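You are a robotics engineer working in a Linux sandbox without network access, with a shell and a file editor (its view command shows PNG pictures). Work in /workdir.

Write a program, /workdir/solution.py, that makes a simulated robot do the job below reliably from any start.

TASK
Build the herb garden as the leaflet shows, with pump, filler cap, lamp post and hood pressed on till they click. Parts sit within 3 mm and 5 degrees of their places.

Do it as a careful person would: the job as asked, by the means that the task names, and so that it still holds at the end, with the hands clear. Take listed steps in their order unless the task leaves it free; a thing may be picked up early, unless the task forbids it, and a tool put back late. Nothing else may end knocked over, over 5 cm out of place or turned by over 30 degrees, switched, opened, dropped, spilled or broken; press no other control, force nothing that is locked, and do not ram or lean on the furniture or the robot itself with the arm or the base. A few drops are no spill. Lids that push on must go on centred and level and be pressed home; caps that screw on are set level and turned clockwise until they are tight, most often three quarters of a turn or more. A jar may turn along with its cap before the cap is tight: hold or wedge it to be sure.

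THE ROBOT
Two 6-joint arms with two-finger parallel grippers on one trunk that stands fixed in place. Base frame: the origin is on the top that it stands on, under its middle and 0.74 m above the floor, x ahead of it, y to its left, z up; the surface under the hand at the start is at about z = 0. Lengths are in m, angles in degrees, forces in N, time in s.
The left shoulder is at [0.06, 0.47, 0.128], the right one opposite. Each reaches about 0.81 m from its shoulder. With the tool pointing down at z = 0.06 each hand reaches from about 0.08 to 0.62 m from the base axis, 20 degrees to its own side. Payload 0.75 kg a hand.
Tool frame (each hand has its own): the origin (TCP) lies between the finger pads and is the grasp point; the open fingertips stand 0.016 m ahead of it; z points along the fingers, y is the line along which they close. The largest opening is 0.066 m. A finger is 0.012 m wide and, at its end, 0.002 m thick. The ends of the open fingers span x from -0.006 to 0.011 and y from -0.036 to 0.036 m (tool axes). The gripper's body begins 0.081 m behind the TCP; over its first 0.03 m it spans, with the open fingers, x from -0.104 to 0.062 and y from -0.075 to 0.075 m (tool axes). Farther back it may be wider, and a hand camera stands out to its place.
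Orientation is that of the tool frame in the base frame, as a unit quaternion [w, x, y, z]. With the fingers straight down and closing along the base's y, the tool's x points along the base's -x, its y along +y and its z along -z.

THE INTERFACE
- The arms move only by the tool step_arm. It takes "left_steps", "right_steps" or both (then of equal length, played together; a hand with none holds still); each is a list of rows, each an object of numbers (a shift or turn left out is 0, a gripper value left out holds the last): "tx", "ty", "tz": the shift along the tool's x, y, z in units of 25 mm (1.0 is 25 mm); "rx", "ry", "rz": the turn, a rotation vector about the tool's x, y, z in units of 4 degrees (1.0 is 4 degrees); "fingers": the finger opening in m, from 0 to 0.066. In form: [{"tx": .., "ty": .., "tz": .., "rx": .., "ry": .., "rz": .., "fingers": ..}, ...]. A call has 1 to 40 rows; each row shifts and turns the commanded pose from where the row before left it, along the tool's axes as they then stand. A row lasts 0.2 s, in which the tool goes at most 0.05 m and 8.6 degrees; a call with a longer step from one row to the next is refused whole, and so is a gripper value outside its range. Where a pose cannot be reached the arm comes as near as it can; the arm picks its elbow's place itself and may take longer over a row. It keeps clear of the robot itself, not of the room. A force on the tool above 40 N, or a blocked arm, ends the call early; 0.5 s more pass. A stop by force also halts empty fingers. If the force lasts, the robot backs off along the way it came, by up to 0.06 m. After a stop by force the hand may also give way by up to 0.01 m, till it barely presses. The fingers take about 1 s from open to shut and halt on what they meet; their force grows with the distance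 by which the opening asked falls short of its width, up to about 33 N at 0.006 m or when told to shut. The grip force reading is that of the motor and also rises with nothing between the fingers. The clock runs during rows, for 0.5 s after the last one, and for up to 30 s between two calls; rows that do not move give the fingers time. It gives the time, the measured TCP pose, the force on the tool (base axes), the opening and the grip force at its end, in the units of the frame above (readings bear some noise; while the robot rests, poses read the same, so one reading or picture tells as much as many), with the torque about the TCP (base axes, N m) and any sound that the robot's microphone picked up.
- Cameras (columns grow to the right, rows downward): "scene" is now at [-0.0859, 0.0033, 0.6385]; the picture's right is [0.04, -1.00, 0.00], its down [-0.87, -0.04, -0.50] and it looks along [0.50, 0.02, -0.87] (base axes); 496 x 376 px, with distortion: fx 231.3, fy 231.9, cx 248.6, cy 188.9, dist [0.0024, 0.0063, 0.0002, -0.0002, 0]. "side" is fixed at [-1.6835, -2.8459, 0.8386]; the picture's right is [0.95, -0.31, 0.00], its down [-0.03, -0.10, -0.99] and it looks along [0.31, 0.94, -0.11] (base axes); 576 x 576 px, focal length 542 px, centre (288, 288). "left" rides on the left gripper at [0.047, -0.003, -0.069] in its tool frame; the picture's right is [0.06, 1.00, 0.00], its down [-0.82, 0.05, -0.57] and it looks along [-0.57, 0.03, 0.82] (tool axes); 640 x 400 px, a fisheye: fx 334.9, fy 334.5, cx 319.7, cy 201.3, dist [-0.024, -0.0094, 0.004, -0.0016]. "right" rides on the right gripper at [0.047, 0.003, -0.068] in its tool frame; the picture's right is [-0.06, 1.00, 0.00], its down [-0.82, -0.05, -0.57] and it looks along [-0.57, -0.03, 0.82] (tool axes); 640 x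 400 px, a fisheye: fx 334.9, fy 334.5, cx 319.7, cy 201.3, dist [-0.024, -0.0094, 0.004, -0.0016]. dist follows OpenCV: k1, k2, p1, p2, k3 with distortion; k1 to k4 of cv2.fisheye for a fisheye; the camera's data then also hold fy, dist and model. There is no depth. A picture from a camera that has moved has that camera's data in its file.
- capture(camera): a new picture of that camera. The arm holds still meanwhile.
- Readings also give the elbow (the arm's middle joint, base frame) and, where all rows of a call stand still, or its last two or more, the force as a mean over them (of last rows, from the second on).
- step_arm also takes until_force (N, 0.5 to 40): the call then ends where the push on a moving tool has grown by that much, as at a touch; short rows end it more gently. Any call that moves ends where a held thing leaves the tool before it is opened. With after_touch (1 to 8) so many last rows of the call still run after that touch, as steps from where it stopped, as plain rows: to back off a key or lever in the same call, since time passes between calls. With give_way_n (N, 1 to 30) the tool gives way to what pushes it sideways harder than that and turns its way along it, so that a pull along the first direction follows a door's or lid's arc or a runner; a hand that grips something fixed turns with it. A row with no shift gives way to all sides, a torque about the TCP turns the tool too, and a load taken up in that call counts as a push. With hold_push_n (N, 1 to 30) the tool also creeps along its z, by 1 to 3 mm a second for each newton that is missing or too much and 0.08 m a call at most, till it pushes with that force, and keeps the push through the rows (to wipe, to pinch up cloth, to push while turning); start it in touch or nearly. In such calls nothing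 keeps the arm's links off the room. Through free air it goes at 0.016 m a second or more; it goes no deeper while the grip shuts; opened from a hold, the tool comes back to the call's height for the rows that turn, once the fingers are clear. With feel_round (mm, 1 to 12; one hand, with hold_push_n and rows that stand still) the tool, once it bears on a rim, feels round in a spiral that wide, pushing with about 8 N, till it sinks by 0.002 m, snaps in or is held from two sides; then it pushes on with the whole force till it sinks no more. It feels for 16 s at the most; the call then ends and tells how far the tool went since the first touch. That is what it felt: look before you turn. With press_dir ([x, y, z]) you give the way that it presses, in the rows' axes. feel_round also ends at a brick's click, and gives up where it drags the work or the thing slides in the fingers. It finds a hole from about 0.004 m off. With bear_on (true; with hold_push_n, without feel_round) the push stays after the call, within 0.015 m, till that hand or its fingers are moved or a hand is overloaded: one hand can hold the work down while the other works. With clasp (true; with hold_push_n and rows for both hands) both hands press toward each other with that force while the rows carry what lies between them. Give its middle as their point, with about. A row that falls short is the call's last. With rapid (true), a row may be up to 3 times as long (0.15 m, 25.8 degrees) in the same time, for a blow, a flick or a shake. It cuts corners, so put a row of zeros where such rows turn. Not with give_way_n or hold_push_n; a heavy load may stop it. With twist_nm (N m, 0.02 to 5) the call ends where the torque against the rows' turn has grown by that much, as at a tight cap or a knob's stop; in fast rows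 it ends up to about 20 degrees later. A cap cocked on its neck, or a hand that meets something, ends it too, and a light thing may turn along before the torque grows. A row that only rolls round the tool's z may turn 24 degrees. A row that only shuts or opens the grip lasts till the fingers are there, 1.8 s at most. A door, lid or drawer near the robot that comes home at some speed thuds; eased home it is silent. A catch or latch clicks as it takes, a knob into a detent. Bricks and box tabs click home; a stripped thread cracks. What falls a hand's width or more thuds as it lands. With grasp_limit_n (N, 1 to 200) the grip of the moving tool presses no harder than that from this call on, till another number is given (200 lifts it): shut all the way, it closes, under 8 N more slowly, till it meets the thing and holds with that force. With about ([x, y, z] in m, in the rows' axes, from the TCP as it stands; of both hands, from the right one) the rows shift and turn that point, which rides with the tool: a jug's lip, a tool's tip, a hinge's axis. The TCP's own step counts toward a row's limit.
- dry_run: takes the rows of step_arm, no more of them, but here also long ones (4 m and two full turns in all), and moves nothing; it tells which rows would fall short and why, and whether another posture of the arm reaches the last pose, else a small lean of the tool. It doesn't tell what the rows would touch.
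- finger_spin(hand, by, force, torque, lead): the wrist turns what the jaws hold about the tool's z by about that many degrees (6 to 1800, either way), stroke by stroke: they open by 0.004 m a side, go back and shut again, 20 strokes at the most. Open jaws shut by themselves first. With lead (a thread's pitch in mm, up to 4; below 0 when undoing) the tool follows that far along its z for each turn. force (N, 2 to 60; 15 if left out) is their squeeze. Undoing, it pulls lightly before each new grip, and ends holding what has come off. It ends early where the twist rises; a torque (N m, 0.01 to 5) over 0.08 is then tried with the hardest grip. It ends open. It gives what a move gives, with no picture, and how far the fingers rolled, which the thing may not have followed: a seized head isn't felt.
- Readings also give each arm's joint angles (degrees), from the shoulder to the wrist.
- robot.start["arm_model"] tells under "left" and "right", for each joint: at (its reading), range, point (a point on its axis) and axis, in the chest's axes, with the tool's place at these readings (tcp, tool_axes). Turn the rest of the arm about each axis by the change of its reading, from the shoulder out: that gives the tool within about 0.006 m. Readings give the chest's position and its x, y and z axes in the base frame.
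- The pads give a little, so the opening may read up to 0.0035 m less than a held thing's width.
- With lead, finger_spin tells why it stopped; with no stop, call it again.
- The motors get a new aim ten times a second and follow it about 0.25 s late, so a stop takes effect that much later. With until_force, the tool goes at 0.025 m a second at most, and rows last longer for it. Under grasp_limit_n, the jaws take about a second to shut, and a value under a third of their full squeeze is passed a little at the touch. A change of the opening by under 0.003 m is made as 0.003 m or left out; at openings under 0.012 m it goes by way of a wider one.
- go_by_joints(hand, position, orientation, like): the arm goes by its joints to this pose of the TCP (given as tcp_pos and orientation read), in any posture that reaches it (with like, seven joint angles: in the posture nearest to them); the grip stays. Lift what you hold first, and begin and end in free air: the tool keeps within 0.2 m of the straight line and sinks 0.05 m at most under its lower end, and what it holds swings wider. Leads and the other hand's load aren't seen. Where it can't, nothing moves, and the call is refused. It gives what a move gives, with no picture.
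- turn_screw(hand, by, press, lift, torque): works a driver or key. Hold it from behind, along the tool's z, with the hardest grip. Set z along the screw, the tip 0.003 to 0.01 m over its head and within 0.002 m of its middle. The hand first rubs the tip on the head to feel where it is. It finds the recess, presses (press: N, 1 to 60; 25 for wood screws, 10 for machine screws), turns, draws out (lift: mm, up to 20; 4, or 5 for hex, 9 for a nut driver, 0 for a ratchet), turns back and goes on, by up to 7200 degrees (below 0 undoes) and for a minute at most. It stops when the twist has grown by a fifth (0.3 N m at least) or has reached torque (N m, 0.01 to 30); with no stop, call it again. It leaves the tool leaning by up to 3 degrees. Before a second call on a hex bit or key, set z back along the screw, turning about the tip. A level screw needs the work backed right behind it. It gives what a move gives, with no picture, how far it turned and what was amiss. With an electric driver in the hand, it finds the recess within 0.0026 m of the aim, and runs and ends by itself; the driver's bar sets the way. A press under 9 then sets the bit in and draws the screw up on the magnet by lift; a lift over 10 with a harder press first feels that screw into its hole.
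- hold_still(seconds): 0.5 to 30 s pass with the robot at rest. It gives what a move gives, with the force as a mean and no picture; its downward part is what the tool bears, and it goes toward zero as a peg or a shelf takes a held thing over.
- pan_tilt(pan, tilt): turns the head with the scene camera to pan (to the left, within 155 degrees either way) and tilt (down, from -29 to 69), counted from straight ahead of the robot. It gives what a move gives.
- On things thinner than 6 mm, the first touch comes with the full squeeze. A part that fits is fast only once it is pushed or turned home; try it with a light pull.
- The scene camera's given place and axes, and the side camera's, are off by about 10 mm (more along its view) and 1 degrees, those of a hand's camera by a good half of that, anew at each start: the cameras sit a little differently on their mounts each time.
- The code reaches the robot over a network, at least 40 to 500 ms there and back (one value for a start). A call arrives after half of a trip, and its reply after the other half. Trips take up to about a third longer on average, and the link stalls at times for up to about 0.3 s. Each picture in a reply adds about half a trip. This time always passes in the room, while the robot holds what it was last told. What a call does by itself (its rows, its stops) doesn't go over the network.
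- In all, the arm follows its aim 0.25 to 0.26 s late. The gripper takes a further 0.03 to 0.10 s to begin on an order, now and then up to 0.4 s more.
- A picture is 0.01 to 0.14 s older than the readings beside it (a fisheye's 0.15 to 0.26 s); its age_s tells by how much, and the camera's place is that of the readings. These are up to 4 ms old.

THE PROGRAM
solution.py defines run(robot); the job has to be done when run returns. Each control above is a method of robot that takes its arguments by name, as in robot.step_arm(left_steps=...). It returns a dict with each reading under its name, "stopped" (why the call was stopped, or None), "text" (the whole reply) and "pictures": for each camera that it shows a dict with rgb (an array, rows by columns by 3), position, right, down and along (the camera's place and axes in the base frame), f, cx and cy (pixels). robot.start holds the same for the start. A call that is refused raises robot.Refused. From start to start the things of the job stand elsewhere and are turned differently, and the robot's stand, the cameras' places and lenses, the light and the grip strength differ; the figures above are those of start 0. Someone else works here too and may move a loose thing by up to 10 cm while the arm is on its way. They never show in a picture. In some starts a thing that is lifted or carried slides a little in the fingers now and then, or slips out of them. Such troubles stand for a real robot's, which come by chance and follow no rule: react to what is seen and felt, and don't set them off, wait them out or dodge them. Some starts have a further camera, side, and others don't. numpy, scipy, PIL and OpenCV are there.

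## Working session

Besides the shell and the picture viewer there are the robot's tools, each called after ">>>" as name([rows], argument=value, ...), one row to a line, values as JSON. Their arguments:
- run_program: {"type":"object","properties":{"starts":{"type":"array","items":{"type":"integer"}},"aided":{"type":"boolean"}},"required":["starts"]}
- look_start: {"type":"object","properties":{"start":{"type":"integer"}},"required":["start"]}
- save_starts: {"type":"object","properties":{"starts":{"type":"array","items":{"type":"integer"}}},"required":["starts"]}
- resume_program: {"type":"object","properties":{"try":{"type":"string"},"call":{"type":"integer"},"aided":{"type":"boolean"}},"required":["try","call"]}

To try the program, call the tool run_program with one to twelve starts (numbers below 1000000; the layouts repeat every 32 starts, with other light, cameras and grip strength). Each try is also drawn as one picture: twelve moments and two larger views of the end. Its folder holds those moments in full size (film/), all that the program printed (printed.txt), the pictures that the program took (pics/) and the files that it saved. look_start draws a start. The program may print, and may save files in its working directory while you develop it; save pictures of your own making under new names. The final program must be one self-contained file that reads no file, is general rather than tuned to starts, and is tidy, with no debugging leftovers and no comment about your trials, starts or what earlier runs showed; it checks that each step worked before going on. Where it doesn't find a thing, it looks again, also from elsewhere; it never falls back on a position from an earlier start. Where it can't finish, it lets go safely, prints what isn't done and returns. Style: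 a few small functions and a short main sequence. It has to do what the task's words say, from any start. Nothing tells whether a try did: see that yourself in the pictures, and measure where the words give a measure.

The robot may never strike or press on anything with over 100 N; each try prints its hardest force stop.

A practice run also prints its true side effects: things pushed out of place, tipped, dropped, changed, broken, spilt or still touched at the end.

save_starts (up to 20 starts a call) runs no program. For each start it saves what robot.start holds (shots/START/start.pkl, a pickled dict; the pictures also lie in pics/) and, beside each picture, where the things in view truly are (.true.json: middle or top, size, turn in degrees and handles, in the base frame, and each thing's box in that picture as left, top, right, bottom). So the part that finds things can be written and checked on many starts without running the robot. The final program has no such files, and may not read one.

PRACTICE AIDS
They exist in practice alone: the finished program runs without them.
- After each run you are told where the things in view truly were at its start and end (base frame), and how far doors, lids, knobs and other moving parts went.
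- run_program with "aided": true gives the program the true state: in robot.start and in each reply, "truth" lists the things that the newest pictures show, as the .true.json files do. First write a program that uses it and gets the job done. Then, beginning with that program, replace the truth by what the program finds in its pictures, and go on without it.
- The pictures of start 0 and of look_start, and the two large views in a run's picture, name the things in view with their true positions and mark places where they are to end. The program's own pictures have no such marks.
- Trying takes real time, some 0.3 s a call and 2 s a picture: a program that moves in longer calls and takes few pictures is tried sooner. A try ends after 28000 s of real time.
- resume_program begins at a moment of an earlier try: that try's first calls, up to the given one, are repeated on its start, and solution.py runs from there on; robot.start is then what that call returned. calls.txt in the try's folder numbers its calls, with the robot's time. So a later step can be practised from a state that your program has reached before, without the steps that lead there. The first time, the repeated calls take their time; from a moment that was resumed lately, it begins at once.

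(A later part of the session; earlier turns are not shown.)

>>> run_program(starts=[96,97,101,103,116,98,99,102,105,108,109,111], aided=true)

```text
start 96: the program ran to its end; ended at 1239 s after 586 calls; force stops 0; side effects: none; picture: runs/021_start96/film.png
truly, at the start (base frame, m): level float middle [0.411, 0.299, 0.06], turned -90.0 degrees; pot deck middle [0.44, -0.001, 0.033], turned -90.0 degrees; net pot middle [0.236, 0.219, 0.042], turned -90.0 degrees; seed plug middle [0.242, 0.466, 0.013], turned 163.0 degrees; seedling dome middle [0.223, -0.211, 0.036], turned -90.0 degrees; net pot middle [0.094, 0.289, 0.026], turned 91.0 degrees; seed plug middle [0.192, 0.462, 0.013], turned 164.0 degrees; seedling dome middle [0.305, -0.211, 0.036], turned -90.0 degrees; net pot middle [0.295, 0.412, 0.042], turned -103.0 degrees; seed plug middle [0.379, 0.405, 0.045], turned 23.0 degrees; seedling dome middle [0.387, -0.211, 0.036], turned -90.0 degrees; net pot middle [0.281, 0.334, 0.042], turned 30.0 degrees; seed plug middle [0.548, 0.386, 0.013], turned -91.0 degrees; seedling dome middle [0.469, -0.211, 0.036], turned -90.0 degrees; water pump middle [0.478, 0.315, 0.031], turned -88.0 degrees; filler cap middle [0.405, 0.243, 0.023], turned 123.0 degrees
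truly, at the end (base frame, m): pot deck middle [0.256, -0.001, 0.1], turned -90.0 degrees; net pot middle [0.256, -0.118, 0.081], turned -45.0 degrees; seed plug middle [0.257, -0.057, 0.088], turned -90.0 degrees; seedling dome middle [0.255, 0.117, 0.115], turned -93.0 degrees; net pot middle [0.255, 0.117, 0.081], turned -148.0 degrees; seed plug middle [0.255, 0.117, 0.088], turned -15.0 degrees; seedling dome middle [0.256, 0.055, 0.115], turned -167.0 degrees; net pot middle [0.255, 0.054, 0.081], turned 165.0 degrees; seed plug middle [0.256, -0.118, 0.088], turned 64.0 degrees; seedling dome middle [0.257, -0.057, 0.115], turned 19.0 degrees; net pot middle [0.257, -0.057, 0.081], turned -120.0 degrees; seed plug middle [0.255, 0.055, 0.088], turned -123.0 degrees; seedling dome middle [0.256, -0.119, 0.115], turned -84.0 degrees; water pump middle [0.271, 0.0, 0.045], turned 91.0 degrees; filler cap middle [0.256, -0.001, 0.113], turned 93.0 degrees; lamp post middle [0.332, 0.0, 0.191], turned 90.0 degrees

start 97: the program ran to its end; ended at 1153 s after 574 calls; force stops 0; side effects: none; picture: runs/021_start97/film.png
truly, at the start (base frame, m): level float middle [0.411, 0.299, 0.06], turned -90.0 degrees; pot deck middle [0.44, -0.001, 0.033], turned -90.0 degrees; net pot middle [0.235, 0.201, 0.042], turned -134.0 degrees; seed plug middle [0.358, 0.403, 0.045], turned 4.0 degrees; seedling dome middle [0.223, -0.211, 0.036], turned -90.0 degrees; net pot middle [0.212, 0.333, 0.042], turned -58.0 degrees; seed plug middle [0.44, 0.362, 0.045], turned -102.0 degrees; seedling dome middle [0.305, -0.211, 0.036], turned -90.0 degrees; net pot middle [0.321, 0.219, 0.042], turned -90.0 degrees; seed plug middle [0.504,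 0.388, 0.045], turned 65.0 degrees; seedling dome middle [0.387, -0.211, 0.036], turned -90.0 degrees; net pot middle [0.196, 0.42, 0.042], turned -38.0 degrees; seed plug middle [0.466, 0.27, 0.045], turned 167.0 degrees; seedling dome middle [0.469, -0.211, 0.036], turned -90.0 degrees; water pump middle [0.495, 0.334, 0.031], turned -114.0 degrees; filler cap middle [0.252, 0.438, 0.018], turned 153.0 degrees
truly, at the end (base frame, m): level float middle [0.213, -0.001, 0.066], turned -81.0 degrees; pot deck middle [0.256, -0.001, 0.1], turned -90.0 degrees; net pot middle [0.256, -0.119, 0.081], turned -90.0 degrees; seed plug middle [0.255, 0.116, 0.088], turned 10.0 degrees; seedling dome middle [0.256, 0.117, 0.115], turned -89.0 degrees; net pot middle [0.255, 0.055, 0.081], turned 35.0 degrees; seed plug middle [0.255, -0.057, 0.088], turned 29.0 degrees; seedling dome middle [0.255, 0.054, 0.115], turned -143.0 degrees; net pot middle [0.255, -0.057, 0.081], turned -45.0 degrees; seed plug middle [0.255, 0.056, 0.088], turned 12.0 degrees; seedling dome middle [0.256, -0.057, 0.115], turned 81.0 degrees; net pot middle [0.255, 0.117, 0.081], turned -173.0 degrees; seed plug middle [0.255, -0.119, 0.088], turned -172.0 degrees; seedling dome middle [0.256, -0.12, 0.115], turned -62.0 degrees; water pump middle [0.271, -0.001, 0.045], turned 90.0 degrees; filler cap middle [0.256, -0.001, 0.113], turned 67.0 degrees
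Trying again: the left arm was stopped on its way

start 101: the program ran to its end; ended at 1753 s after 833 calls; force stops 0; side effects: none; picture: runs/021_start101/film.png
truly, at the start (base frame, m): level float middle [0.411, 0.299, 0.06], turned -90.0 degrees; pot deck middle [0.44, -0.001, 0.033], turned -90.0 degrees; net pot middle [0.092, 0.207, 0.026], turned 137.0 degrees; seed plug middle [0.201, 0.401, 0.045], turned 155.0 degrees; seedling dome middle [0.223, -0.211, 0.036], turned -90.0 degrees; net pot middle [0.275, 0.41, 0.042], turned 127.0 degrees; seed plug middle [0.354, 0.421, 0.045], turned 132.0 degrees; seedling dome middle [0.305, -0.211, 0.036], turned -90.0 degrees; net pot middle [0.321, 0.219, 0.042], turned -90.0 degrees; seed plug middle [0.422, 0.241, 0.045], turned 22.0 degrees; seedling dome middle [0.399, -0.209, 0.036], turned 83.0 degrees; net pot middle [0.459, 0.323, 0.042], turned 88.0 degrees; seed plug middle [0.375, 0.358, 0.045], turned -123.0 degrees; seedling dome middle [0.469, -0.211, 0.036], turned -90.0 degrees; water pump middle [0.293, 0.302, 0.031], turned -177.0 degrees; filler cap middle [0.474, 0.259, 0.023], turned -90.0 degrees
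truly, at the end (base frame, m): level float middle [0.213, -0.001, 0.066], turned -75.0 degrees; pot deck middle [0.256, -0.001, 0.1], turned -90.0 degrees; net pot middle [0.257, 0.116, 0.081], turned 91.0 degrees; seed plug middle [0.256, 0.055, 0.088], turned -144.0 degrees; seedling dome middle [0.257, 0.117, 0.115], turned -102.0 degrees; net pot middle [0.257, 0.054, 0.081], turned 37.0 degrees; seed plug middle [0.257, 0.116, 0.088], turned 97.0 degrees; seedling dome middle [0.257, 0.055, 0.115], turned -153.0 degrees; net pot middle [0.257, -0.119, 0.081], turned -44.0 degrees; seed plug middle [0.257, -0.12, 0.088], turned 48.0 degrees; seedling dome middle [0.258, -0.057, 0.115], turned 141.0 degrees; net pot middle [0.257, -0.057, 0.081], turned 134.0 degrees; seed plug middle [0.257, -0.058, 0.088], turned 67.0 degrees; seedling dome middle [0.257, -0.12, 0.115], turned 52.0 degrees; filler cap middle [0.256, -0.001, 0.113], turned 49.0 degrees; lamp post middle [0.332, -0.001, 0.191], turned 90.0 degrees
Trying again: the right arm was stopped on its way
Trying again: the hood cannot be reached
Trying again: the hood cannot be reached
Trying again: the hood cannot be reached
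Trying again: the hood cannot be reached
Trying again: the hood cannot be reached
Trying again: the hood cannot be reached
Trying again: the hood cannot be reached
Trying again: the hood cannot be reached
Trying again: the hood cannot be reached
Trying again: the hood cannot be reached

start 103: the program ran to its end; ended at 1475 s after 783 calls; force stops 0; side effects: none; picture: runs/021_start103/film.png
truly, at the start (base frame, m): level float middle [0.411, 0.349, 0.06], turned -90.0 degrees; pot deck middle [0.44, 0.049, 0.033], turned -90.0 degrees; net pot middle [0.159, 0.209, 0.019], turned 86.0 degrees; seed plug middle [0.272, 0.51, 0.013], turned 20.0 degrees; seedling dome middle [0.223, -0.161, 0.036], turned -90.0 degrees; net pot middle [0.466, 0.376, 0.042], turned 58.0 degrees; seed plug middle [0.191, 0.524, 0.013], turned 180.0 degrees; seedling dome middle [0.305, -0.161, 0.036], turned -90.0 degrees; net pot middle [0.256, 0.246, 0.042], turned 168.0 degrees; seed plug middle [0.33, 0.424, 0.045], turned -99.0 degrees; seedling dome middle [0.387, -0.161, 0.036], turned -90.0 degrees; net pot middle [0.272, 0.416, 0.042], turned 9.0 degrees; seed plug middle [0.381, 0.447, 0.045], turned 89.0 degrees; seedling dome middle [0.469, -0.161, 0.036], turned -90.0 degrees; water pump middle [0.348, 0.362, 0.031], turned 146.0 degrees; filler cap middle [0.406, 0.279, 0.023], turned 90.0 degrees
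truly, at the end (base frame, m): pot deck middle [0.259, 0.048, 0.1], turned -89.0 degrees; net pot middle [0.256, 0.166, 0.081], turned -91.0 degrees; seed plug middle [0.258, 0.104, 0.088], turned -13.0 degrees; seedling dome middle [0.257, 0.165, 0.115], turned -49.0 degrees; net pot middle [0.258, 0.103, 0.081], turned -49.0 degrees; seed plug middle [0.256, 0.165, 0.088], turned 61.0 degrees; seedling dome middle [0.257, 0.103, 0.115], turned -152.0 degrees; net pot middle [0.261, -0.07, 0.081], turned -179.0 degrees; seed plug middle [0.262, -0.07, 0.088], turned 167.0 degrees; seedling dome middle [0.259, -0.009, 0.115], turned -43.0 degrees; net pot middle [0.26, -0.008, 0.081], turned -140.0 degrees; seed plug middle [0.26, -0.009, 0.088], turned -146.0 degrees; seedling dome middle [0.261, -0.071, 0.115], turned -57.0 degrees; filler cap middle [0.259, 0.048, 0.113], turned 136.0 degrees; lamp post middle [0.334, 0.05, 0.191], turned 91.0 degrees; lamp hood middle [0.29, 0.051, 0.31], turned -90.0 degrees
Trying again: the plug is not where it was
Trying again: the hood does not go in
Trying again: the hood was not gripped well

start 116: the program ran to its end; ended at 1145 s after 556 calls; force stops 0; side effects: none; picture: runs/021_start116/film.png
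truly, at the start (base frame, m): level float middle [0.411, 0.299, 0.06], turned -90.0 degrees; pot deck middle [0.44, -0.001, 0.033], turned -90.0 degrees; net pot middle [0.245, 0.373, 0.042], turned 85.0 degrees; seed plug middle [0.23, 0.298, 0.045], turned 73.0 degrees; seedling dome middle [0.19, -0.206, 0.036], turned 60.0 degrees; net pot middle [0.31, 0.456, 0.019], turned -8.0 degrees; seed plug middle [0.45, 0.28, 0.045], turned -82.0 degrees; seedling dome middle [0.305, -0.211, 0.036], turned -90.0 degrees; net pot middle [0.33, 0.248, 0.042], turned -38.0 degrees; seed plug middle [0.256, 0.208, 0.045], turned 102.0 degrees; seedling dome middle [0.387, -0.211, 0.036], turned -90.0 degrees; net pot middle [0.505, 0.342, 0.042], turned -33.0 degrees; seed plug middle [0.421, 0.409, 0.045], turned 104.0 degrees; seedling dome middle [0.523, -0.276, 0.03], turned 172.0 degrees; water pump middle [0.491, 0.417, 0.031], turned -5.0 degrees; filler cap middle [0.179, 0.387, 0.019], turned 88.0 degrees
truly, at the end (base frame, m): level float middle [0.213, -0.001, 0.066], turned -62.0 degrees; pot deck middle [0.255, 0.001, 0.1], turned -90.0 degrees; net pot middle [0.255, -0.056, 0.081], turned 147.0 degrees; seed plug middle [0.256, -0.056, 0.088], turned 162.0 degrees; seedling dome middle [0.255, 0.119, 0.115], turned 14.0 degrees; net pot middle [0.256, 0.119, 0.081], turned 76.0 degrees; seed plug middle [0.255, 0.057, 0.088], turned -146.0 degrees; seedling dome middle [0.254, 0.057, 0.115], turned -148.0 degrees; net pot middle [0.256, -0.117, 0.081], turned 26.0 degrees; seed plug middle [0.256, -0.117, 0.088], turned 148.0 degrees; seedling dome middle [0.255, -0.056, 0.115], turned -122.0 degrees; net pot middle [0.255, 0.057, 0.081], turned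 -127.0 degrees; seed plug middle [0.255, 0.118, 0.088], turned 106.0 degrees; seedling dome middle [0.257, -0.117, 0.115], turned -93.0 degrees; filler cap middle [0.255, 0.001, 0.113], turned 165.0 degrees; lamp post middle [0.332, 0.0, 0.191], turned 90.0 degrees

start 98: the program ran to its end; ended at 1258 s after 584 calls; force stops 0; side effects: none; picture: runs/021_start98/film.png
truly, at the start (base frame, m): level float middle [0.411, 0.299, 0.06], turned -90.0 degrees; pot deck middle [0.44, -0.001, 0.033], turned -90.0 degrees; net pot middle [0.252, 0.229, 0.042], turned 5.0 degrees; seed plug middle [0.216, 0.409, 0.045], turned -136.0 degrees; seedling dome middle [0.191, -0.216, 0.036], turned 72.0 degrees; net pot middle [0.236, 0.299, 0.042], turned -90.0 degrees; seed plug middle [0.464, 0.326, 0.045], turned 149.0 degrees; seedling dome middle [0.305, -0.211, 0.036], turned -90.0 degrees; net pot middle [0.321, 0.219, 0.042], turned -90.0 degrees; seed plug middle [0.29, 0.382, 0.045], turned 57.0 degrees; seedling dome middle [0.387, -0.211, 0.036], turned -90.0 degrees; net pot middle [0.31, 0.295, 0.042], turned 85.0 degrees; seed plug middle [0.443, 0.409, 0.045], turned -93.0 degrees; seedling dome middle [0.469, -0.211, 0.036], turned -90.0 degrees; water pump middle [0.385, 0.222, 0.031], turned -172.0 degrees; filler cap middle [0.515, 0.268, 0.018], turned 139.0 degrees
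truly, at the end (base frame, m): level float middle [0.213, 0.0, 0.066], turned -60.0 degrees; pot deck middle [0.256, 0.0, 0.1], turned -90.0 degrees; net pot middle [0.255, -0.056, 0.081], turned 23.0 degrees; seed plug middle [0.256, 0.055, 0.088], turned 125.0 degrees; seedling dome middle [0.256, 0.055, 0.115], turned 21.0 degrees; net pot middle [0.256, 0.055, 0.081], turned -106.0 degrees; seed plug middle [0.256, -0.117, 0.088], turned 178.0 degrees; seedling dome middle [0.256, 0.118, 0.115], turned -174.0 degrees; net pot middle [0.256, -0.117, 0.081], turned 0.0 degrees; seed plug middle [0.255, -0.057, 0.088], turned -157.0 degrees; seedling dome middle [0.255, -0.056, 0.115], turned -22.0 degrees; net pot middle [0.256, 0.119, 0.081], turned 40.0 degrees; seed plug middle [0.257, 0.118, 0.088], turned 120.0 degrees; seedling dome middle [0.256, -0.118, 0.115], turned -15.0 degrees; filler cap middle [0.256, 0.0, 0.113], turned 111.0 degrees; lamp post middle [0.332, -0.001, 0.191], turned 90.0 degrees

start 99: the program ran to its end; ended at 1260 s after 659 calls; force stops 0; side effects: none; picture: runs/021_start99/film.png
truly, at the start (base frame, m): level float middle [0.411, 0.299, 0.06], turned -90.0 degrees; pot deck middle [0.44, -0.001, 0.033], turned -90.0 degrees; net pot middle [0.318, 0.215, 0.042], turned 84.0 degrees; seed plug middle [0.248, 0.309, 0.045], turned 120.0 degrees; seedling dome middle [0.223, -0.211, 0.036], turned -90.0 degrees; net pot middle [0.276, 0.455, 0.019], turned 179.0 degrees; seed plug middle [0.362, 0.319, 0.045], turned 142.0 degrees; seedling dome middle [0.305, -0.211, 0.036], turned -90.0 degrees; net pot middle [0.479, 0.198, 0.042], turned 86.0 degrees; seed plug middle [0.193, 0.369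, 0.045], turned 39.0 degrees; seedling dome middle [0.387, -0.211, 0.036], turned -90.0 degrees; net pot middle [0.5, 0.382, 0.042], turned 78.0 degrees; seed plug middle [0.441, 0.379, 0.045], turned -90.0 degrees; seedling dome middle [0.469, -0.211, 0.036], turned -90.0 degrees; water pump middle [0.423, 0.237, 0.031], turned 92.0 degrees; filler cap middle [0.367, 0.398, 0.023], turned 31.0 degrees
truly, at the end (base frame, m): level float middle [0.213, -0.001, 0.066], turned -73.0 degrees; pot deck middle [0.255, -0.001, 0.1], turned -90.0 degrees; net pot middle [0.255, -0.118, 0.081], turned 129.0 degrees; seed plug middle [0.254, -0.117, 0.088], turned -153.0 degrees; seedling dome middle [0.254, 0.118, 0.115], turned -115.0 degrees; net pot middle [0.254, 0.117, 0.081], turned -76.0 degrees; seed plug middle [0.255, -0.057, 0.088], turned -162.0 degrees; seedling dome middle [0.256, 0.056, 0.115], turned -126.0 degrees; net pot middle [0.256, -0.057, 0.081], turned 36.0 degrees; seed plug middle [0.255, 0.117, 0.088], turned 56.0 degrees; seedling dome middle [0.256, -0.057, 0.115], turned 67.0 degrees; net pot middle [0.255, 0.056, 0.081], turned 10.0 degrees; seed plug middle [0.256, 0.056, 0.088], turned -121.0 degrees; seedling dome middle [0.255, -0.118, 0.115], turned 1.0 degrees; water pump middle [0.271, -0.001, 0.045], turned 90.0 degrees; filler cap middle [0.255, -0.001, 0.113], turned 44.0 degrees
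Trying again: the plug was not gripped well
Trying again: the hood did not come along

start 102: the program ran to its end; ended at 1325 s after 567 calls; force stops 0; side effects: none; picture: runs/021_start102/film.png
truly, at the start (base frame, m): level float middle [0.411, 0.299, 0.06], turned -90.0 degrees; pot deck middle [0.44, -0.001, 0.033], turned -90.0 degrees; net pot middle [0.236, 0.219, 0.042], turned -90.0 degrees; seed plug middle [0.19, 0.394, 0.045], turned -180.0 degrees; seedling dome middle [0.223, -0.211, 0.036], turned -90.0 degrees; net pot middle [0.303, 0.399, 0.042], turned -160.0 degrees; seed plug middle [0.146, 0.233, 0.013], turned -95.0 degrees; seedling dome middle [0.305, -0.211, 0.036], turned -90.0 degrees; net pot middle [0.318, 0.266, 0.042], turned 17.0 degrees; seed plug middle [0.363, 0.423, 0.045], turned -91.0 degrees; seedling dome middle [0.387, -0.211, 0.036], turned -90.0 degrees; net pot middle [0.604, 0.343, 0.026], turned -19.0 degrees; seed plug middle [0.379, 0.246, 0.045], turned -102.0 degrees; seedling dome middle [0.469, -0.211, 0.036], turned -90.0 degrees; water pump middle [0.467, 0.193, 0.031], turned 3.0 degrees; filler cap middle [0.436, 0.367, 0.023], turned -35.0 degrees
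truly, at the end (base frame, m): pot deck middle [0.256, -0.001, 0.1], turned -90.0 degrees; net pot middle [0.255, -0.119, 0.081], turned -43.0 degrees; seed plug middle [0.256, -0.058, 0.088], turned -137.0 degrees; seedling dome middle [0.255, 0.116, 0.115], turned -95.0 degrees; net pot middle [0.256, 0.056, 0.081], turned 90.0 degrees; seed plug middle [0.256, 0.116, 0.088], turned 65.0 degrees; seedling dome middle [0.256, 0.055, 0.115], turned -161.0 degrees; net pot middle [0.255, -0.057, 0.081], turned -14.0 degrees; seed plug middle [0.256, 0.056, 0.088], turned -104.0 degrees; seedling dome middle [0.256, -0.058, 0.115], turned 14.0 degrees; net pot middle [0.255, 0.117, 0.081], turned 151.0 degrees; seed plug middle [0.256, -0.12, 0.088], turned -63.0 degrees; seedling dome middle [0.255, -0.119, 0.115], turned -9.0 degrees; filler cap middle [0.256, -0.001, 0.113], turned 139.0 degrees; lamp post middle [0.332, -0.001, 0.191], turned 90.0 degrees; lamp hood middle [0.288, 0.0, 0.31], turned -91.0 degrees

start 105: the program ran to its end; ended at 1289 s after 615 calls; force stops 0; side effects: none; picture: runs/021_start105/film.png
truly, at the start (base frame, m): level float middle [0.411, 0.299, 0.06], turned -90.0 degrees; pot deck middle [0.44, -0.001, 0.033], turned -90.0 degrees; net pot middle [0.199, 0.257, 0.042], turned 73.0 degrees; seed plug middle [0.19, 0.324, 0.045], turned 132.0 degrees; seedling dome middle [0.223, -0.211, 0.036], turned -90.0 degrees; net pot middle [0.273, 0.293, 0.042], turned 15.0 degrees; seed plug middle [0.484, 0.322, 0.045], turned 54.0 degrees; seedling dome middle [0.305, -0.211, 0.036], turned -90.0 degrees; net pot middle [0.391, 0.201, 0.042], turned 80.0 degrees; seed plug middle [0.336, 0.284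, 0.045], turned 148.0 degrees; seedling dome middle [0.387, -0.211, 0.036], turned -90.0 degrees; net pot middle [0.299, 0.361, 0.042], turned -84.0 degrees; seed plug middle [0.483, 0.412, 0.045], turned -57.0 degrees; seedling dome middle [0.469, -0.211, 0.036], turned -90.0 degrees; water pump middle [0.381, 0.367, 0.031], turned 151.0 degrees; filler cap middle [0.474, 0.259, 0.023], turned -90.0 degrees
truly, at the end (base frame, m): pot deck middle [0.255, 0.001, 0.1], turned -90.0 degrees; net pot middle [0.255, -0.056, 0.081], turned -99.0 degrees; seed plug middle [0.254, -0.055, 0.088], turned -34.0 degrees; seedling dome middle [0.255, 0.118, 0.115], turned -95.0 degrees; net pot middle [0.256, 0.056, 0.081], turned 102.0 degrees; seed plug middle [0.256, 0.057, 0.088], turned -15.0 degrees; seedling dome middle [0.257, 0.055, 0.115], turned -134.0 degrees; net pot middle [0.255, -0.117, 0.081], turned 139.0 degrees; seed plug middle [0.256, -0.117, 0.088], turned -159.0 degrees; seedling dome middle [0.256, -0.056, 0.115], turned -97.0 degrees; net pot middle [0.255, 0.118, 0.081], turned 133.0 degrees; seed plug middle [0.255, 0.119, 0.088], turned 107.0 degrees; seedling dome middle [0.256, -0.118, 0.115], turned -51.0 degrees; water pump middle [0.27, 0.0, 0.045], turned 90.0 degrees; filler cap middle [0.255, 0.001, 0.113], turned -121.0 degrees; lamp post middle [0.331, 0.0, 0.191], turned 90.0 degrees
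Trying again: the pump is not where it was
Trying again: the left arm was stopped on its way

start 108: the program ran to its end; ended at 1356 s after 688 calls; force stops 0; side effects: none; picture: runs/021_start108/film.png
truly, at the start (base frame, m): level float middle [0.411, 0.299, 0.06], turned -90.0 degrees; pot deck middle [0.44, -0.001, 0.033], turned -90.0 degrees; net pot middle [0.404, 0.243, 0.042], turned 114.0 degrees; seed plug middle [0.249, 0.418, 0.045], turned -42.0 degrees; seedling dome middle [0.223, -0.211, 0.036], turned -90.0 degrees; net pot middle [0.249, 0.263, 0.042], turned -5.0 degrees; seed plug middle [0.452, 0.373, 0.045], turned 151.0 degrees; seedling dome middle [0.305, -0.211, 0.036], turned -90.0 degrees; net pot middle [0.21, 0.335, 0.042], turned 36.0 degrees; seed plug middle [0.357, 0.422, 0.045], turned 125.0 degrees; seedling dome middle [0.387, -0.211, 0.036], turned -90.0 degrees; net pot middle [0.379, 0.354, 0.042], turned 96.0 degrees; seed plug middle [0.544, 0.411, 0.013], turned 98.0 degrees; seedling dome middle [0.469, -0.211, 0.036], turned -90.0 degrees; water pump middle [0.48, 0.19, 0.031], turned -172.0 degrees; filler cap middle [0.497, 0.29, 0.023], turned 139.0 degrees
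truly, at the end (base frame, m): level float middle [0.214, -0.001, 0.066], turned -61.0 degrees; pot deck middle [0.256, -0.001, 0.1], turned -90.0 degrees; net pot middle [0.257, -0.056, 0.081], turned 150.0 degrees; seed plug middle [0.257, -0.055, 0.088], turned 30.0 degrees; seedling dome middle [0.258, 0.119, 0.115], turned -112.0 degrees; net pot middle [0.255, -0.118, 0.081], turned 135.0 degrees; seed plug middle [0.255, -0.117, 0.088], turned 179.0 degrees; seedling dome middle [0.257, 0.056, 0.115], turned -148.0 degrees; net pot middle [0.257, 0.056, 0.081], turned 127.0 degrees; seed plug middle [0.256, 0.057, 0.088], turned 88.0 degrees; seedling dome middle [0.257, -0.055, 0.115], turned -40.0 degrees; net pot middle [0.257, 0.119, 0.081], turned 48.0 degrees; seed plug middle [0.256, 0.118, 0.088], turned -30.0 degrees; seedling dome middle [0.255, -0.118, 0.115], turned -34.0 degrees; water pump middle [0.271, -0.001, 0.045], turned 90.0 degrees; filler cap middle [0.256, -0.001, 0.113], turned -40.0 degrees
Trying again: the pump did not come along
Trying again: the cap was not gripped well

start 109: the program ran to its end; ended at 1089 s after 563 calls; force stops 0; side effects: none; picture: runs/021_start109/film.png
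truly, at the start (base frame, m): level float middle [0.411, 0.299, 0.06], turned -90.0 degrees; pot deck middle [0.44, -0.001, 0.033], turned -90.0 degrees; net pot middle [0.258, 0.204, 0.042], turned -10.0 degrees; seed plug middle [0.212, 0.361, 0.045], turned 24.0 degrees; seedling dome middle [0.223, -0.211, 0.036], turned -90.0 degrees; net pot middle [0.256, 0.291, 0.042], turned -123.0 degrees; seed plug middle [0.214, 0.42, 0.045], turned 159.0 degrees; seedling dome middle [0.305, -0.211, 0.036], turned -90.0 degrees; net pot middle [0.321, 0.219, 0.042], turned -90.0 degrees; seed plug middle [0.445, 0.463, 0.013], turned -2.0 degrees; seedling dome middle [0.387, -0.211, 0.036], turned -90.0 degrees; net pot middle [0.37, 0.367, 0.042], turned -91.0 degrees; seed plug middle [0.453, 0.332, 0.045], turned -115.0 degrees; seedling dome middle [0.469, -0.211, 0.036], turned -90.0 degrees; water pump middle [0.287, 0.38, 0.031], turned -82.0 degrees; filler cap middle [0.368, 0.296, 0.023], turned -7.0 degrees
truly, at the end (base frame, m): level float middle [0.213, -0.001, 0.066], turned -97.0 degrees; pot deck middle [0.256, -0.002, 0.1], turned -90.0 degrees; net pot middle [0.255, -0.119, 0.081], turned 42.0 degrees; seed plug middle [0.255, -0.12, 0.088], turned -139.0 degrees; seedling dome middle [0.256, 0.116, 0.115], turned -110.0 degrees; net pot middle [0.256, 0.054, 0.081], turned -168.0 degrees; seed plug middle [0.256, 0.055, 0.088], turned 78.0 degrees; seedling dome middle [0.256, 0.055, 0.115], turned -132.0 degrees; net pot middle [0.255, -0.057, 0.081], turned -48.0 degrees; seed plug middle [0.256, 0.116, 0.088], turned 179.0 degrees; seedling dome middle [0.255, -0.057, 0.115], turned -137.0 degrees; net pot middle [0.256, 0.116, 0.081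], turned 178.0 degrees; seed plug middle [0.256, -0.058, 0.088], turned 24.0 degrees; seedling dome middle [0.255, -0.12, 0.115], turned -49.0 degrees; water pump middle [0.271, -0.001, 0.045], turned -90.0 degrees; filler cap middle [0.256, -0.002, 0.113], turned 139.0 degrees
Trying again: the plug was not gripped well

start 111: the program ran to its end; ended at 1123 s after 570 calls; force stops 0; side effects: none; picture: runs/021_start111/film.png
truly, at the start (base frame, m): level float middle [0.411, 0.299, 0.06], turned -90.0 degrees; pot deck middle [0.44, -0.001, 0.033], turned -90.0 degrees; net pot middle [0.209, 0.402, 0.042], turned 6.0 degrees; seed plug middle [0.311, 0.231, 0.045], turned -80.0 degrees; seedling dome middle [0.223, -0.211, 0.036], turned -90.0 degrees; net pot middle [0.224, 0.291, 0.042], turned 82.0 degrees; seed plug middle [0.337, 0.374, 0.045], turned 26.0 degrees; seedling dome middle [0.305, -0.211, 0.036], turned -90.0 degrees; net pot middle [0.383, 0.231, 0.042], turned 9.0 degrees; seed plug middle [0.453, 0.193, 0.045], turned -38.0 degrees; seedling dome middle [0.394, -0.204, 0.036], turned -68.0 degrees; net pot middle [0.427, 0.357, 0.042], turned -22.0 degrees; seed plug middle [0.357, 0.464, 0.013], turned -163.0 degrees; seedling dome middle [0.469, -0.211, 0.036], turned -90.0 degrees; water pump middle [0.504, 0.402, 0.031], turned 42.0 degrees; filler cap middle [0.481, 0.278, 0.023], turned 21.0 degrees
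truly, at the end (base frame, m): level float middle [0.213, 0.0, 0.066], turned -66.0 degrees; pot deck middle [0.256, 0.0, 0.1], turned -90.0 degrees; net pot middle [0.256, 0.119, 0.081], turned 40.0 degrees; seed plug middle [0.257, -0.119, 0.088], turned -20.0 degrees; seedling dome middle [0.257, 0.12, 0.115], turned -112.0 degrees; net pot middle [0.257, -0.056, 0.081], turned -168.0 degrees; seed plug middle [0.257, 0.057, 0.088], turned -65.0 degrees; seedling dome middle [0.256, 0.057, 0.115], turned -105.0 degrees; net pot middle [0.257, -0.119, 0.081], turned 49.0 degrees; seed plug middle [0.256, -0.056, 0.088], turned -31.0 degrees; seedling dome middle [0.257, -0.055, 0.115], turned 67.0 degrees; net pot middle [0.256, 0.057, 0.081], turned -113.0 degrees; seed plug middle [0.257, 0.119, 0.088], turned 44.0 degrees; seedling dome middle [0.256, -0.119, 0.115], turned -25.0 degrees; water pump middle [0.271, 0.0, 0.045], turned -90.0 degrees; filler cap middle [0.256, 0.0, 0.113], turned 151.0 degrees
```

```bash
cd /workdir && grep -E "DONE|GAVE|Error|TROUBLE|cpu" runs/021_*/log.txt | cut -c1-170
```

```text
runs/021_start101/log.txt: 602 1166.7 TROUBLE the right arm was stopped on its way
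runs/021_start101/log.txt: 714 1408.6 TROUBLE the hood cannot be reached
runs/021_start101/log.txt: 727 1447.6 TROUBLE the hood cannot be reached
runs/021_start101/log.txt: 739 1476.2 TROUBLE the hood cannot be reached
runs/021_start101/log.txt: 752 1512.2 TROUBLE the hood cannot be reached
runs/021_start101/log.txt: 764 1537.0 TROUBLE the hood cannot be reached
runs/021_start101/log.txt: 779 1589.7 TROUBLE the hood cannot be reached
runs/021_start101/log.txt: 791 1615.8 TROUBLE the hood cannot be reached
runs/021_start101/log.txt: 804 1652.0 TROUBLE the hood cannot be reached
runs/021_start101/log.txt: 816 1679.2 TROUBLE the hood cannot be reached
runs/021_start101/log.txt: 831 1739.4 TROUBLE the hood cannot be reached
runs/021_start101/log.txt: 831 1739.4 GAVE UP hood
runs/021_start101/log.txt: 833 1753.3 cpu 152
runs/021_start102/log.txt: 566 1318.0 DONE
runs/021_start102/log.txt: 567 1324.6 cpu 112
runs/021_start103/log.txt: 351  724.5 TROUBLE the plug is not where it was
runs/021_start103/log.txt: 699 1327.3 TROUBLE the hood does not go in
runs/021_start103/log.txt: 722 1367.2 TROUBLE the hood was not gripped well
runs/021_start103/log.txt: 782 1469.0 DONE
runs/021_start103/log.txt: 783 1474.8 cpu 129
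runs/021_start105/log.txt:  71  202.6 TROUBLE the pump is not where it was
runs/021_start105/log.txt: 285  625.1 TROUBLE the left arm was stopped on its way
runs/021_start105/log.txt: 614 1283.0 DONE
runs/021_start105/log.txt: 615 1289.1 cpu 117
runs/021_start108/log.txt:  79  207.6 TROUBLE the pump did not come along
runs/021_start108/log.txt: 223  486.5 TROUBLE the cap was not gripped well
runs/021_start108/log.txt: 687 1349.6 DONE
runs/021_start108/log.txt: 688 1355.5 cpu 122
runs/021_start109/log.txt: 334  643.1 TROUBLE the plug was not gripped well
runs/021_start109/log.txt: 562 1083.0 DONE
runs/021_start109/log.txt: 563 1088.6 cpu 113
runs/021_start111/log.txt: 569 1117.3 DONE
runs/021_start111/log.txt: 570 1123.0 cpu 107
runs/021_start116/log.txt: 555 1139.8 DONE
runs/021_start116/log.txt: 556 1145.2 cpu 108
runs/021_start96/log.txt: 585 1232.8 DONE
runs/021_start96/log.txt: 586 1238.5 cpu 125
runs/021_start97/log.txt: 361  752.0 TROUBLE the left arm was stopped on its way
runs/021_start97/log.txt: 573 1146.8 DONE
runs/021_start97/log.txt: 574 1152.5 cpu 106
runs/021_start98/log.txt: 583 1251.4 DONE
runs/021_start98/log.txt: 584 1257.4 cpu 105
runs/021_start99/log.txt: 373  740.1 TROUBLE the plug was not gripped well
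runs/021_start99/log.txt: 564 1096.1 TROUBLE the hood did not come along
runs/021_start99/log.txt: 658 1254.7 DONE
runs/021_start99/log.txt: 659 1260.3 cpu 122
```

```bash
cd /workdir && cat src/a_geom.py src/b_kin.py src/d_parts.py src/e_arm.py
```

```text
import math
import re
from collections import Counter, namedtuple
from functools import lru_cache

import numpy as np
import cv2
from numpy.linalg import inv as inverse
from scipy.ndimage import gaussian_filter, maximum_filter
from scipy.spatial.transform import Rotation

X, Y, Z = np.eye(3)


# ---------------------------------------------------------------- poses

def unit(v):
    v = np.asarray(v, float)
    return v / (np.linalg.norm(v, axis=-1, keepdims=True) + 1e-12)


def pose(position=(0, 0, 0), axes=None):
    T = np.eye(4)
    T[:3, 3] = position
    if axes is not None:
        T[:3, :3] = axes
    return T


def shift(x=0.0, y=0.0, z=0.0):
    return pose((x, y, z))


def turn(axis, degrees):
    k = unit(axis)
    K = np.array([[0, -k[2], k[1]], [k[2], 0, -k[0]], [-k[1], k[0], 0]])
    a = np.radians(degrees)
    return pose(axes=np.eye(3) + np.sin(a) * K + (1 - np.cos(a)) * K @ K)


def apply(T, points):
    return np.asarray(points) @ T[:3, :3].T + T[:3, 3]


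def motion(step):
    """The pose for a shift (m) and a rotation vector (rad)."""
    return pose(step[:3], cv2.Rodrigues(np.array(step[3:6], float))[0])


def step_of(T):
    return np.r_[T[:3, 3], Rotation.from_matrix(T[:3, :3]).as_rotvec()]


def angle(u, v):
    return np.degrees(np.arccos(np.clip(unit(u) @ unit(v), -1, 1)))


def heading(v):
    return np.degrees(np.arctan2(v[1], v[0]))


def frame(position, z, y):
    """The pose with this z axis and its y axis as near as can be to y."""
    z = unit(z)
    y = unit(y - (y @ z) * z)
    return pose(position, np.column_stack([np.cross(y, z), y, z]))


# ---------------------------------------------------------------- arm kinematics

UPPER_ARM, FOREARM, HAND = np.array([0.0595, 0, 0.3]), 0.3, 0.2
FLANGE = np.array([[0, 0, 1.0], [0, 1, 0], [-1, 0, 0]])
LOWEST = np.array([-165, -95, 12, -160, 14, -165.0])
HIGHEST = np.array([165, 66, 168, 160, 119, 165.0])


def spin(axis, degrees):
    """The rotation matrix about axis 0, 1 or 2."""
    c, s = math.cos(math.radians(degrees)), math.sin(math.radians(degrees))
    return np.array(([[1, 0, 0], [0, c, -s], [0, s, c]], [[c, 0, s], [0, 1, 0], [-s, 0, c]],
                     [[c, -s, 0], [s, c, 0], [0, 0, 1]])[axis])


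def forward(q):
    """The tool's pose seen from the shoulder, for six joint angles."""
    R = spin(2, q[0]) @ spin(1, q[1])
    elbow = R @ UPPER_ARM
    R = R @ spin(1, q[2] - 90)
    wrist = elbow + FOREARM * R[:, 0]
    R = R @ spin(0, q[3]) @ spin(1, q[4]) @ spin(0, q[5]) @ FLANGE
    return pose(wrist + HAND * R[:, 2], R)


def backward(T):
    """The joint angles for a tool pose seen from the shoulder, or None beyond reach."""
    x, y, z = T[:3, 3] - HAND * T[:3, 2]
    out, upper = math.hypot(x, y), math.hypot(UPPER_ARM[0], UPPER_ARM[2])
    span, crank = math.hypot(out, z), math.atan2(UPPER_ARM[0], UPPER_ARM[2])
    if not 0.1 < span < upper + FOREARM:
        return None
    rise = math.atan2(z, out) + math.acos((upper ** 2 + span ** 2 - FOREARM ** 2) / (2 * upper * span))
    bend = math.acos((upper ** 2 + FOREARM ** 2 - span ** 2) / (2 * upper * FOREARM))
    q = np.degrees([math.atan2(y, x), math.pi / 2 - crank - rise, crank + math.pi - bend])
    M = (spin(2, q[0]) @ spin(1, q[1] + q[2] - 90)).T @ T[:3, :3] @ FLANGE.T
    wrist = math.atan2(M[1, 0], -M[2, 0]), math.acos(max(-1, min(1, M[0, 0]))), math.atan2(M[0, 1], M[0, 2])
    return np.concatenate([q, np.degrees(wrist)])


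def jacobian(q):
    """The tool's shift (m) and turn (rad) in base axes per degree of each joint."""
    T = forward(q)
    J = np.array([step_of(inverse(T) @ forward(q + 0.01 * e)) for e in np.eye(6)]).T / 0.01
    return np.vstack([T[:3, :3] @ J[:3], T[:3, :3] @ J[3:]])


def rows_along(path):
    """The rows of step_arm that lead the tool through these joint angles."""
    poses = [forward(q) for q in path]
    steps = [step_of(inverse(a) @ b) / ([0.025] * 3 + [np.radians(4)] * 3) for a, b in zip(poses, poses[1:])]
    return [dict(zip(('tx', 'ty', 'tz', 'rx', 'ry', 'rz'), map(float, step))) for step in steps]


# ---------------------------------------------------------------- the kit
# Each shape has its origin under the middle of its foot as it stands in the finished garden.

BOARD_TOP = 0.016
HOLES = (-118, -56, 56, 118)


def tank_shape():
    shape = Shape(5).box(-62, 62, -155, 155, 0, 75, solid=False).mark(rectangle(-58, 58, -151, 151, 75))
    for wall in ((-62, -58, -155, 155, 0, 75), (58, 62, -155, 155, 0, 75), (-62, 62, -155, -151, 0, 75),
                 (-62, 62, 151, 155, 0, 75), (-58, 58, -151, 151, 0, 6)):
        shape.box(*wall, drawn='')
    shape.spacing = 0.003
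    shape.box(-3.2, 35, -24.3, 24.3, 6, 9.5, solid=False).mark(rectangle(1.3, 30.5, -19.7, 19.7, 9.5))
    shape.cone(12.8, 12.8, 6, 29, x=-43, drawn='side high').mark(circle(9.3, 29, -43))
    return shape.box(62, 89, -18, 18, 0, 75).mark(rectangle(70.7, 81.3, -10.4, 10.4, 75))


def deck_shape():
    shape = Shape(5).box(-62, 62, -155, 155, 8, 12, drawn='high').box(-57, 57, -150, 150, 0, 8, drawn='')
    shape.cone(16, 16, 12, 34, drawn='side high').mark(circle(12.7, 34)).mark(circle(6.2, 12, -43)[::2])
    for y in HOLES:
        shape.mark(circle(19.2, 12, 0, y))
    return shape


def post_shape():
    half = np.array([(7, -10.4), (7, 10.4), (5.4, 12), (-5.4, 12)])
    rings = [np.c_[np.vstack([half, -half]), np.full(8, z)] / 1000 for z in (25, 250)]
    return Shape(2).box(-5, 5, -10, 10, 0, 25).loft(*rings)


def hood_shape():
    shape = Shape(4).box(-101, -51, -135, 135, 0, 15).mark(rectangle(-82, -70, -122, 122, 15))
    return shape.box(-51, -13, -12, 12, 1, 14).box(-12.8, 12.8, -17.8, 17.8, -1, 22)


SHAPES = {
    'tank': tank_shape(),
    'pump': Shape(2, dark=2.5).box(-15, 15, -20, 20, 0, 34).cone(5, 5, 34, 46, drawn='side high'),
    'float': Shape(2).cone(9, 9, 0, 34.5, drawn='side high').cone(2.9, 2.9, 34.5, 88, drawn='side high'),
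    'deck': deck_shape(),
    'cap': Shape(2).cone(19.4, 19.4, 0, 14).mark(circle(16.5, 0), -Z),
    'pot': Shape(2.5, dark=2.5).cone(14.7, 18.2, 0, 40, drawn='low side').cone(23.4, 23.4, 40, 51).bore(circle(16, 51)),
    'plug': Shape(2.5, dark=2.5).cone(11.3, 14.7, 0, 58).mark(circle(4, 58)[::2]),
    'dome': Shape(2.5).cone(27, 27, 0, 28.3).cone(27, 18, 28.3, 40, drawn='side high'),
    'post': post_shape(),
    'hood': hood_shape(),
    'stand': Shape(3).cone(14, 14, 0, 10),
    'board': Shape(12).box(-160, 160, -430, 430, 0, 16, drawn='high'),
    'leaflet': Shape(10).loft(rectangle(0, 175, -210, 210, 0), rectangle(170, 175, -210, 210, 243)),
}


class Thing:
    def __init__(self, kind, T, shape=None):
        self.kind, self.pose, self.shape = kind, T, shape or SHAPES[kind]
        self.centre = (self.shape.skin.min(0) + self.shape.skin.max(0)) / 2
        self.radius = np.linalg.norm(self.shape.skin - self.centre, axis=1).max()
        self.clicked, self.in_doubt, self.tried = False, False, []

    @property
    def middle(self):
        return apply(self.pose, self.centre)


def surroundings():
    """The bench, the walls, the neighbouring bench and the robot's own feet and mast."""
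    blocks = [(-300, 900, -900, 900, -50, 0), (-300, 900, 600, 700, 0, 900), (738, 900, -900, 900, 0, 900),
              (100, 900, -900, -620, 0, 150), (500, 900, -900, -620, 0, 280), (-110, 40, -40, 40, 0, 700)]
    shapes = [Shape(500).box(*block, drawn='') for block in blocks] + [Shape(20).cone(54, 54, 0, 15, drawn='')]
    for y in (-470, 470):
        shapes.append(Shape(20).cone(110, 108, 0, 25, 60, y, drawn='').cone(80, 68, 25, 165, 60, y, drawn=''))
    return [Thing('fixed', np.eye(4), shape) for shape in shapes]


# ---------------------------------------------------------------- the arms

OPEN = 0.066
STILL = {'tx': 0.0}
TIP = np.array([0.0035, 0, 0.0166])
STIFFNESS = np.array([100, 270, 370, 55, 130, 30.0])
READING_DOUBT = doubt(0.5, 0.08)
MOUNT_DOUBT = doubt([3.7, 3.7, 7], 0.45)
ERROR_SIZES = np.r_[2, 1, 1, 3, 3, 3, 0.014, 0.014, 0.004, [0.005] * 3, np.sqrt(np.diag(MOUNT_DOUBT))]
FINGER = np.array([[8.45, 0, 16.6], [-1.45, 0, 16.7], [-18.35, 4.67, -30], [-28, 7.3, -56], [-28, 60, -56],
                   [29, 60, -50], [29, 40, -38], [17.75, 22, -30], [8.45, 1.97, 16.6]]) / 1000


def finger_outline(width):
    """The edges of both fingers that their camera sees."""
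    shape = Shape(2.5, dark=5, gloom=0)
    for side in (1, -1):
        corners = (FINGER + [0, width / 2, 0]) * [1, side, 1]
        for a, b, start, end in ((0, 1, 0.1, 0.9), (1, 2, 0.04, 0.8), (7, 8, 0.3, 0.96)):
            a, b = corners[a], corners[b]
            to_eye = unit([0.047, 0, -0.068] - a)
            out = side * unit(np.cross(b - a, to_eye))
            shape.edge(a + start * (b - a), a + end * (b - a), unit(out + 2 * to_eye), unit(out - 2 * to_eye))
    return shape


def lag(q, way):
    """How far the motors' aim leads the joints that have just turned this way (0: they stand midway)."""
    elbow = 0.306 * math.sin(math.radians(q[1] + 11.2))
    hand = HAND * forward(np.r_[0, q[1:]])[:3, 2]
    middle = [0, -0.81 - 2.8 * elbow - 1.1 * hand[0], -0.39, 2.3 * hand[1], -hand[0], 0]
    return middle + way * np.array([0.16, 0.87 + 1.45 * elbow, 0.41, 0.15, 0.2, 0.16])


def paced(path, stride):
    """The path of joint angles resampled, with a soft start and end; stride is the longest step in metres."""
    poses = [forward(q) for q in path]
    steps = np.array([step_of(inverse(a) @ b) for a, b in zip(poses, poses[1:])])
    sizes = np.max([np.linalg.norm(steps[:, :3], axis=1), 0.28 * np.linalg.norm(steps[:, 3:], axis=1),
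                    0.004 * np.abs(np.diff(path, axis=0)).max(1)], 0)
    gone = np.r_[0, np.cumsum(sizes + 1e-9)]
    count = int(gone[-1] / stride) + 3 if gone[-1] > 0.004 else 1
    speeds = np.minimum(np.minimum(np.arange(count), np.arange(count)[::-1]) + 1, 3)
    marks = gone[-1] * np.cumsum(speeds) / speeds.sum()
    return list(np.array([np.interp(marks, gone, joint) for joint in np.array(path).T]).T)


class Arm:
    """One arm. Its true geometry is learnt from what its camera sees of its own fingers and of the tank."""

    def __init__(self, robot, side):
        self.robot, self.side, self.outward = robot, side, 1 if side == 'left' else -1
        self.signs = np.array([-1, 1, 1, -1, 1, -1]) if side == 'left' else np.ones(6)
        self.shoulder = np.add(robot.start['chest position'], robot.start['arm_model'][side]['point'][1])
        along, right = [-0.574, 0.0346 * self.outward, 0.8182], [0.0603 * self.outward, 0.9982, 0]
        self.drawn_mount = frame([0.047, -0.003 * self.outward, -0.0682], along, np.cross(along, right))
        self.errors, self.error_doubt = np.zeros(18), np.diag(ERROR_SIZES ** 2)
        self.sightings = []
        self.load, self.grip, self.held, self.source = None, None, np.eye(4), None
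        self.white, self.clicks = None, 0
        self.read(robot.start)
        self.aim = self.q + lag(self.q, 0)

    def read(self, reply):
        q = np.delete(reply[self.side + '_joint angles'], 2) * self.signs
        T = pose(reply[self.side + '_tcp_pos'] - self.shoulder,
                 Rotation.from_quat(np.roll(reply[self.side + '_orientation'], -1)).as_matrix())
        other = backward(T)
        self.q = q if other is None or np.abs(other - q).max() > 0.4 else (q + other) / 2
        self.width, self.force = reply[self.side + '_gripper_width'], np.array(reply[self.side + '_ft_force'])
        self.stopped = reply['stopped']
        self.clicks += len(re.findall(r'heard:.*(snap|click)', reply['text']))
        if self.load:
            self.load.pose = self.tool @ self.held

    def tool_at(self, q, errors=None):
        errors = self.errors if errors is None else errors
        return pose(self.shoulder) @ motion(errors[6:12]) @ forward(q + errors[:6])

    @property
    def tool(self):
        return self.tool_at(self.q)

    def mount(self, errors=None):
        return self.drawn_mount @ motion((self.errors if errors is None else errors)[12:])

    def joints_for(self, T):
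        q = backward(inverse(pose(self.shoulder) @ motion(self.errors[6:12])) @ T)
        if q is None:
            return None
        q = q - self.errors[:6]
        return q if (q > LOWEST).all() and (q < HIGHEST).all() else None

    # -- seeing

    def capture(self):
        return View(self.robot.capture(camera=self.side)['pictures'][self.side])

    def look(self):
        return self.placed(self.capture())

    def placed(self, view):
        view.q, view.pose = self.q, self.tool @ self.mount()
        for side in (1, -1):
            view.cover(apply(self.tool, (FINGER + [0, self.width / 2, 0]) * [1, side, 1]), 5)
        return view

    def expected(self, q, target, errors):
        """Where the camera should see a target; without one, where it should see the fingers."""
        return inverse(self.mount(errors)) @ (np.eye(4) if target is None else inverse(self.tool_at(q, errors)) @ target)

    def misfit(self, q, target, seen):
        """How far a sighting is from what is expected, and how that changes with the arm's errors."""
        misses = np.array([step_of(inverse(seen) @ self.expected(q, target, self.errors + 1e-3 * ERROR_SIZES * nudge))
                           for nudge in np.vstack([np.zeros(18), np.eye(18)])])
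        return misses[0], (misses[1:] - misses[0]).T / (1e-3 * ERROR_SIZES)

    def learn(self, view, shape, target):
        """Improves the arm's geometry from a shape of known pose in the view; tells whether it was found."""
        expected = self.expected(self.q, target, self.errors)
        J = self.misfit(self.q, target, expected)[1]
        noise = READING_DOUBT / (25 if target is None else 1)
        covariance = J @ self.error_doubt @ J.T + noise
        found = fit(shape, view.pose @ expected, [view], 4 * covariance, (12, 8, 5, 3, 2))
        if found.share < 0.97 and np.trace(covariance[:3, :3]) > 0.003 ** 2:
            found = max(found, fit_from_afar(shape, view.pose @ expected, view, 1.3 * covariance), key=lambda f: f.share)
        if found.share < 0.6 or found.count < 50:
            return False
        weight = np.linalg.solve(np.eye(6) + found.information @ noise, found.information)
        self.sightings.append((self.q, target, inverse(view.pose) @ found.pose, weight))
        for _ in range(3 if len(self.sightings) < 16 else 1):
            H, g = np.diag(ERROR_SIZES ** -2.0), self.errors / ERROR_SIZES ** 2
            for *sighting, weight in self.sightings:
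                miss, J = self.misfit(*sighting)
                weight = weight / (1 + miss @ weight @ miss / 30 * (len(self.sightings) > 12))
                H, g = H + J.T @ weight @ J, g + J.T @ weight @ miss
            self.errors, self.error_doubt = self.errors - np.linalg.solve(H, g), inverse(H)
        return True

    def calibrate_on(self, tank):
        """Takes a picture and learns from the fingers and the tank in it."""
        view = self.capture()
        if self.learn(view, finger_outline(self.width), None):
            self.learn(self.placed(view), tank.shape, tank.pose)
        return self.placed(view)

    # -- moving

    def step(self, rows, **options):
        self.read(self.robot.step_arm(**{self.side + '_steps': rows}, **options))

    def send(self, aims, **options):
        path = [self.aim]
        for aim in aims:
            step = step_of(inverse(forward(path[-1])) @ forward(aim))
            parts = 1 + int(max(np.linalg.norm(step[:3]) / 0.046, np.linalg.norm(step[3:]) / 0.135))
            path += list(np.linspace(path[-1], aim, parts + 1)[1:])
        rows = rows_along(path) + [STILL] * 2
        for some in np.array_split(rows, 1 + (len(rows) - 1) // 40):
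            self.step(list(some), **options)
            if self.stopped:
                break
        self.aim = self.q.copy() if self.stopped else path[-1]

    def follow(self, path, stride=0.03, free=True):
        """Moves through these joint angles, leading each joint by what its friction holds back."""
        start, path = self.q, paced([self.q] + list(path), stride)
        aims, way = [], np.zeros(6)
        for before, q in zip([start] + path, path):
            way = np.where(np.abs(q - before) > 0.02, np.sign(q - before), way)
            aims.append(q + lag(q, way))
        self.send(aims)
        if free and not self.stopped:
            lead, low, high = self.aim - self.q, lag(self.q, -1), lag(self.q, 1)
            moved = (self.q - path[max(0, len(path) - 4)] if len(path) > 3 else self.q - start) * way > 0.08
            self.aim += 0.7 * (np.where(moved, lag(self.q, way), np.clip(lead, low, high)) - lead)

    def line(self, start, end):
        """The joint angles along the straight way between two poses, or None where the arm cannot go."""
        step = step_of(inverse(start) @ end)
        count = 1 + int(max(np.linalg.norm(step[:3]) / 0.015, np.linalg.norm(step[3:]) / 0.1))
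        path = [self.joints_for(start @ motion(step * k / count)) for k in range(1, count + 1)]
        return None if any(q is None for q in path) else path

    def glide(self, T, stride=0.012, free=True):
        path = self.line(self.tool, T)
        if path is None:
            raise Trouble('out of reach')
        self.follow(path, stride, free)

    def settle(self, T, across=0.001, height=0.0015, tries=5):
        """Corrects the pose till the fingertips are where they are meant to be."""
        for _ in range(tries):
            miss = apply(self.tool, TIP) - apply(T, TIP)
            if np.hypot(*miss[:2]) < across and abs(miss[2]) < height:
                break
            self.glide(T)

    def short_of(self, T):
        """How far the fingertips are above where they would be in this pose."""
        return apply(self.tool, TIP)[2] - apply(T, TIP)[2]

    def press(self, T, force):
        """Bears straight down with about this force, keeping over the pose T."""
        q = self.joints_for(shift(z=self.short_of(T)) @ T)
        q = self.q if q is None else q
        lead = -force * np.degrees(np.degrees(jacobian(q)[2])) / STIFFNESS
        self.send([q + lag(q, np.clip(lead / 0.3, -1, 1)) + lead])

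    def fingers(self, width, force=200):
        if abs(self.width - width) > 0.001:
            self.step([{'fingers': width}, STILL], grasp_limit_n=force)

    def has_hold(self):
        return self.width > max(0.002, self.grip.width - 0.006)


class Trouble(Exception):
    """A step did not work out; the message says why."""
```

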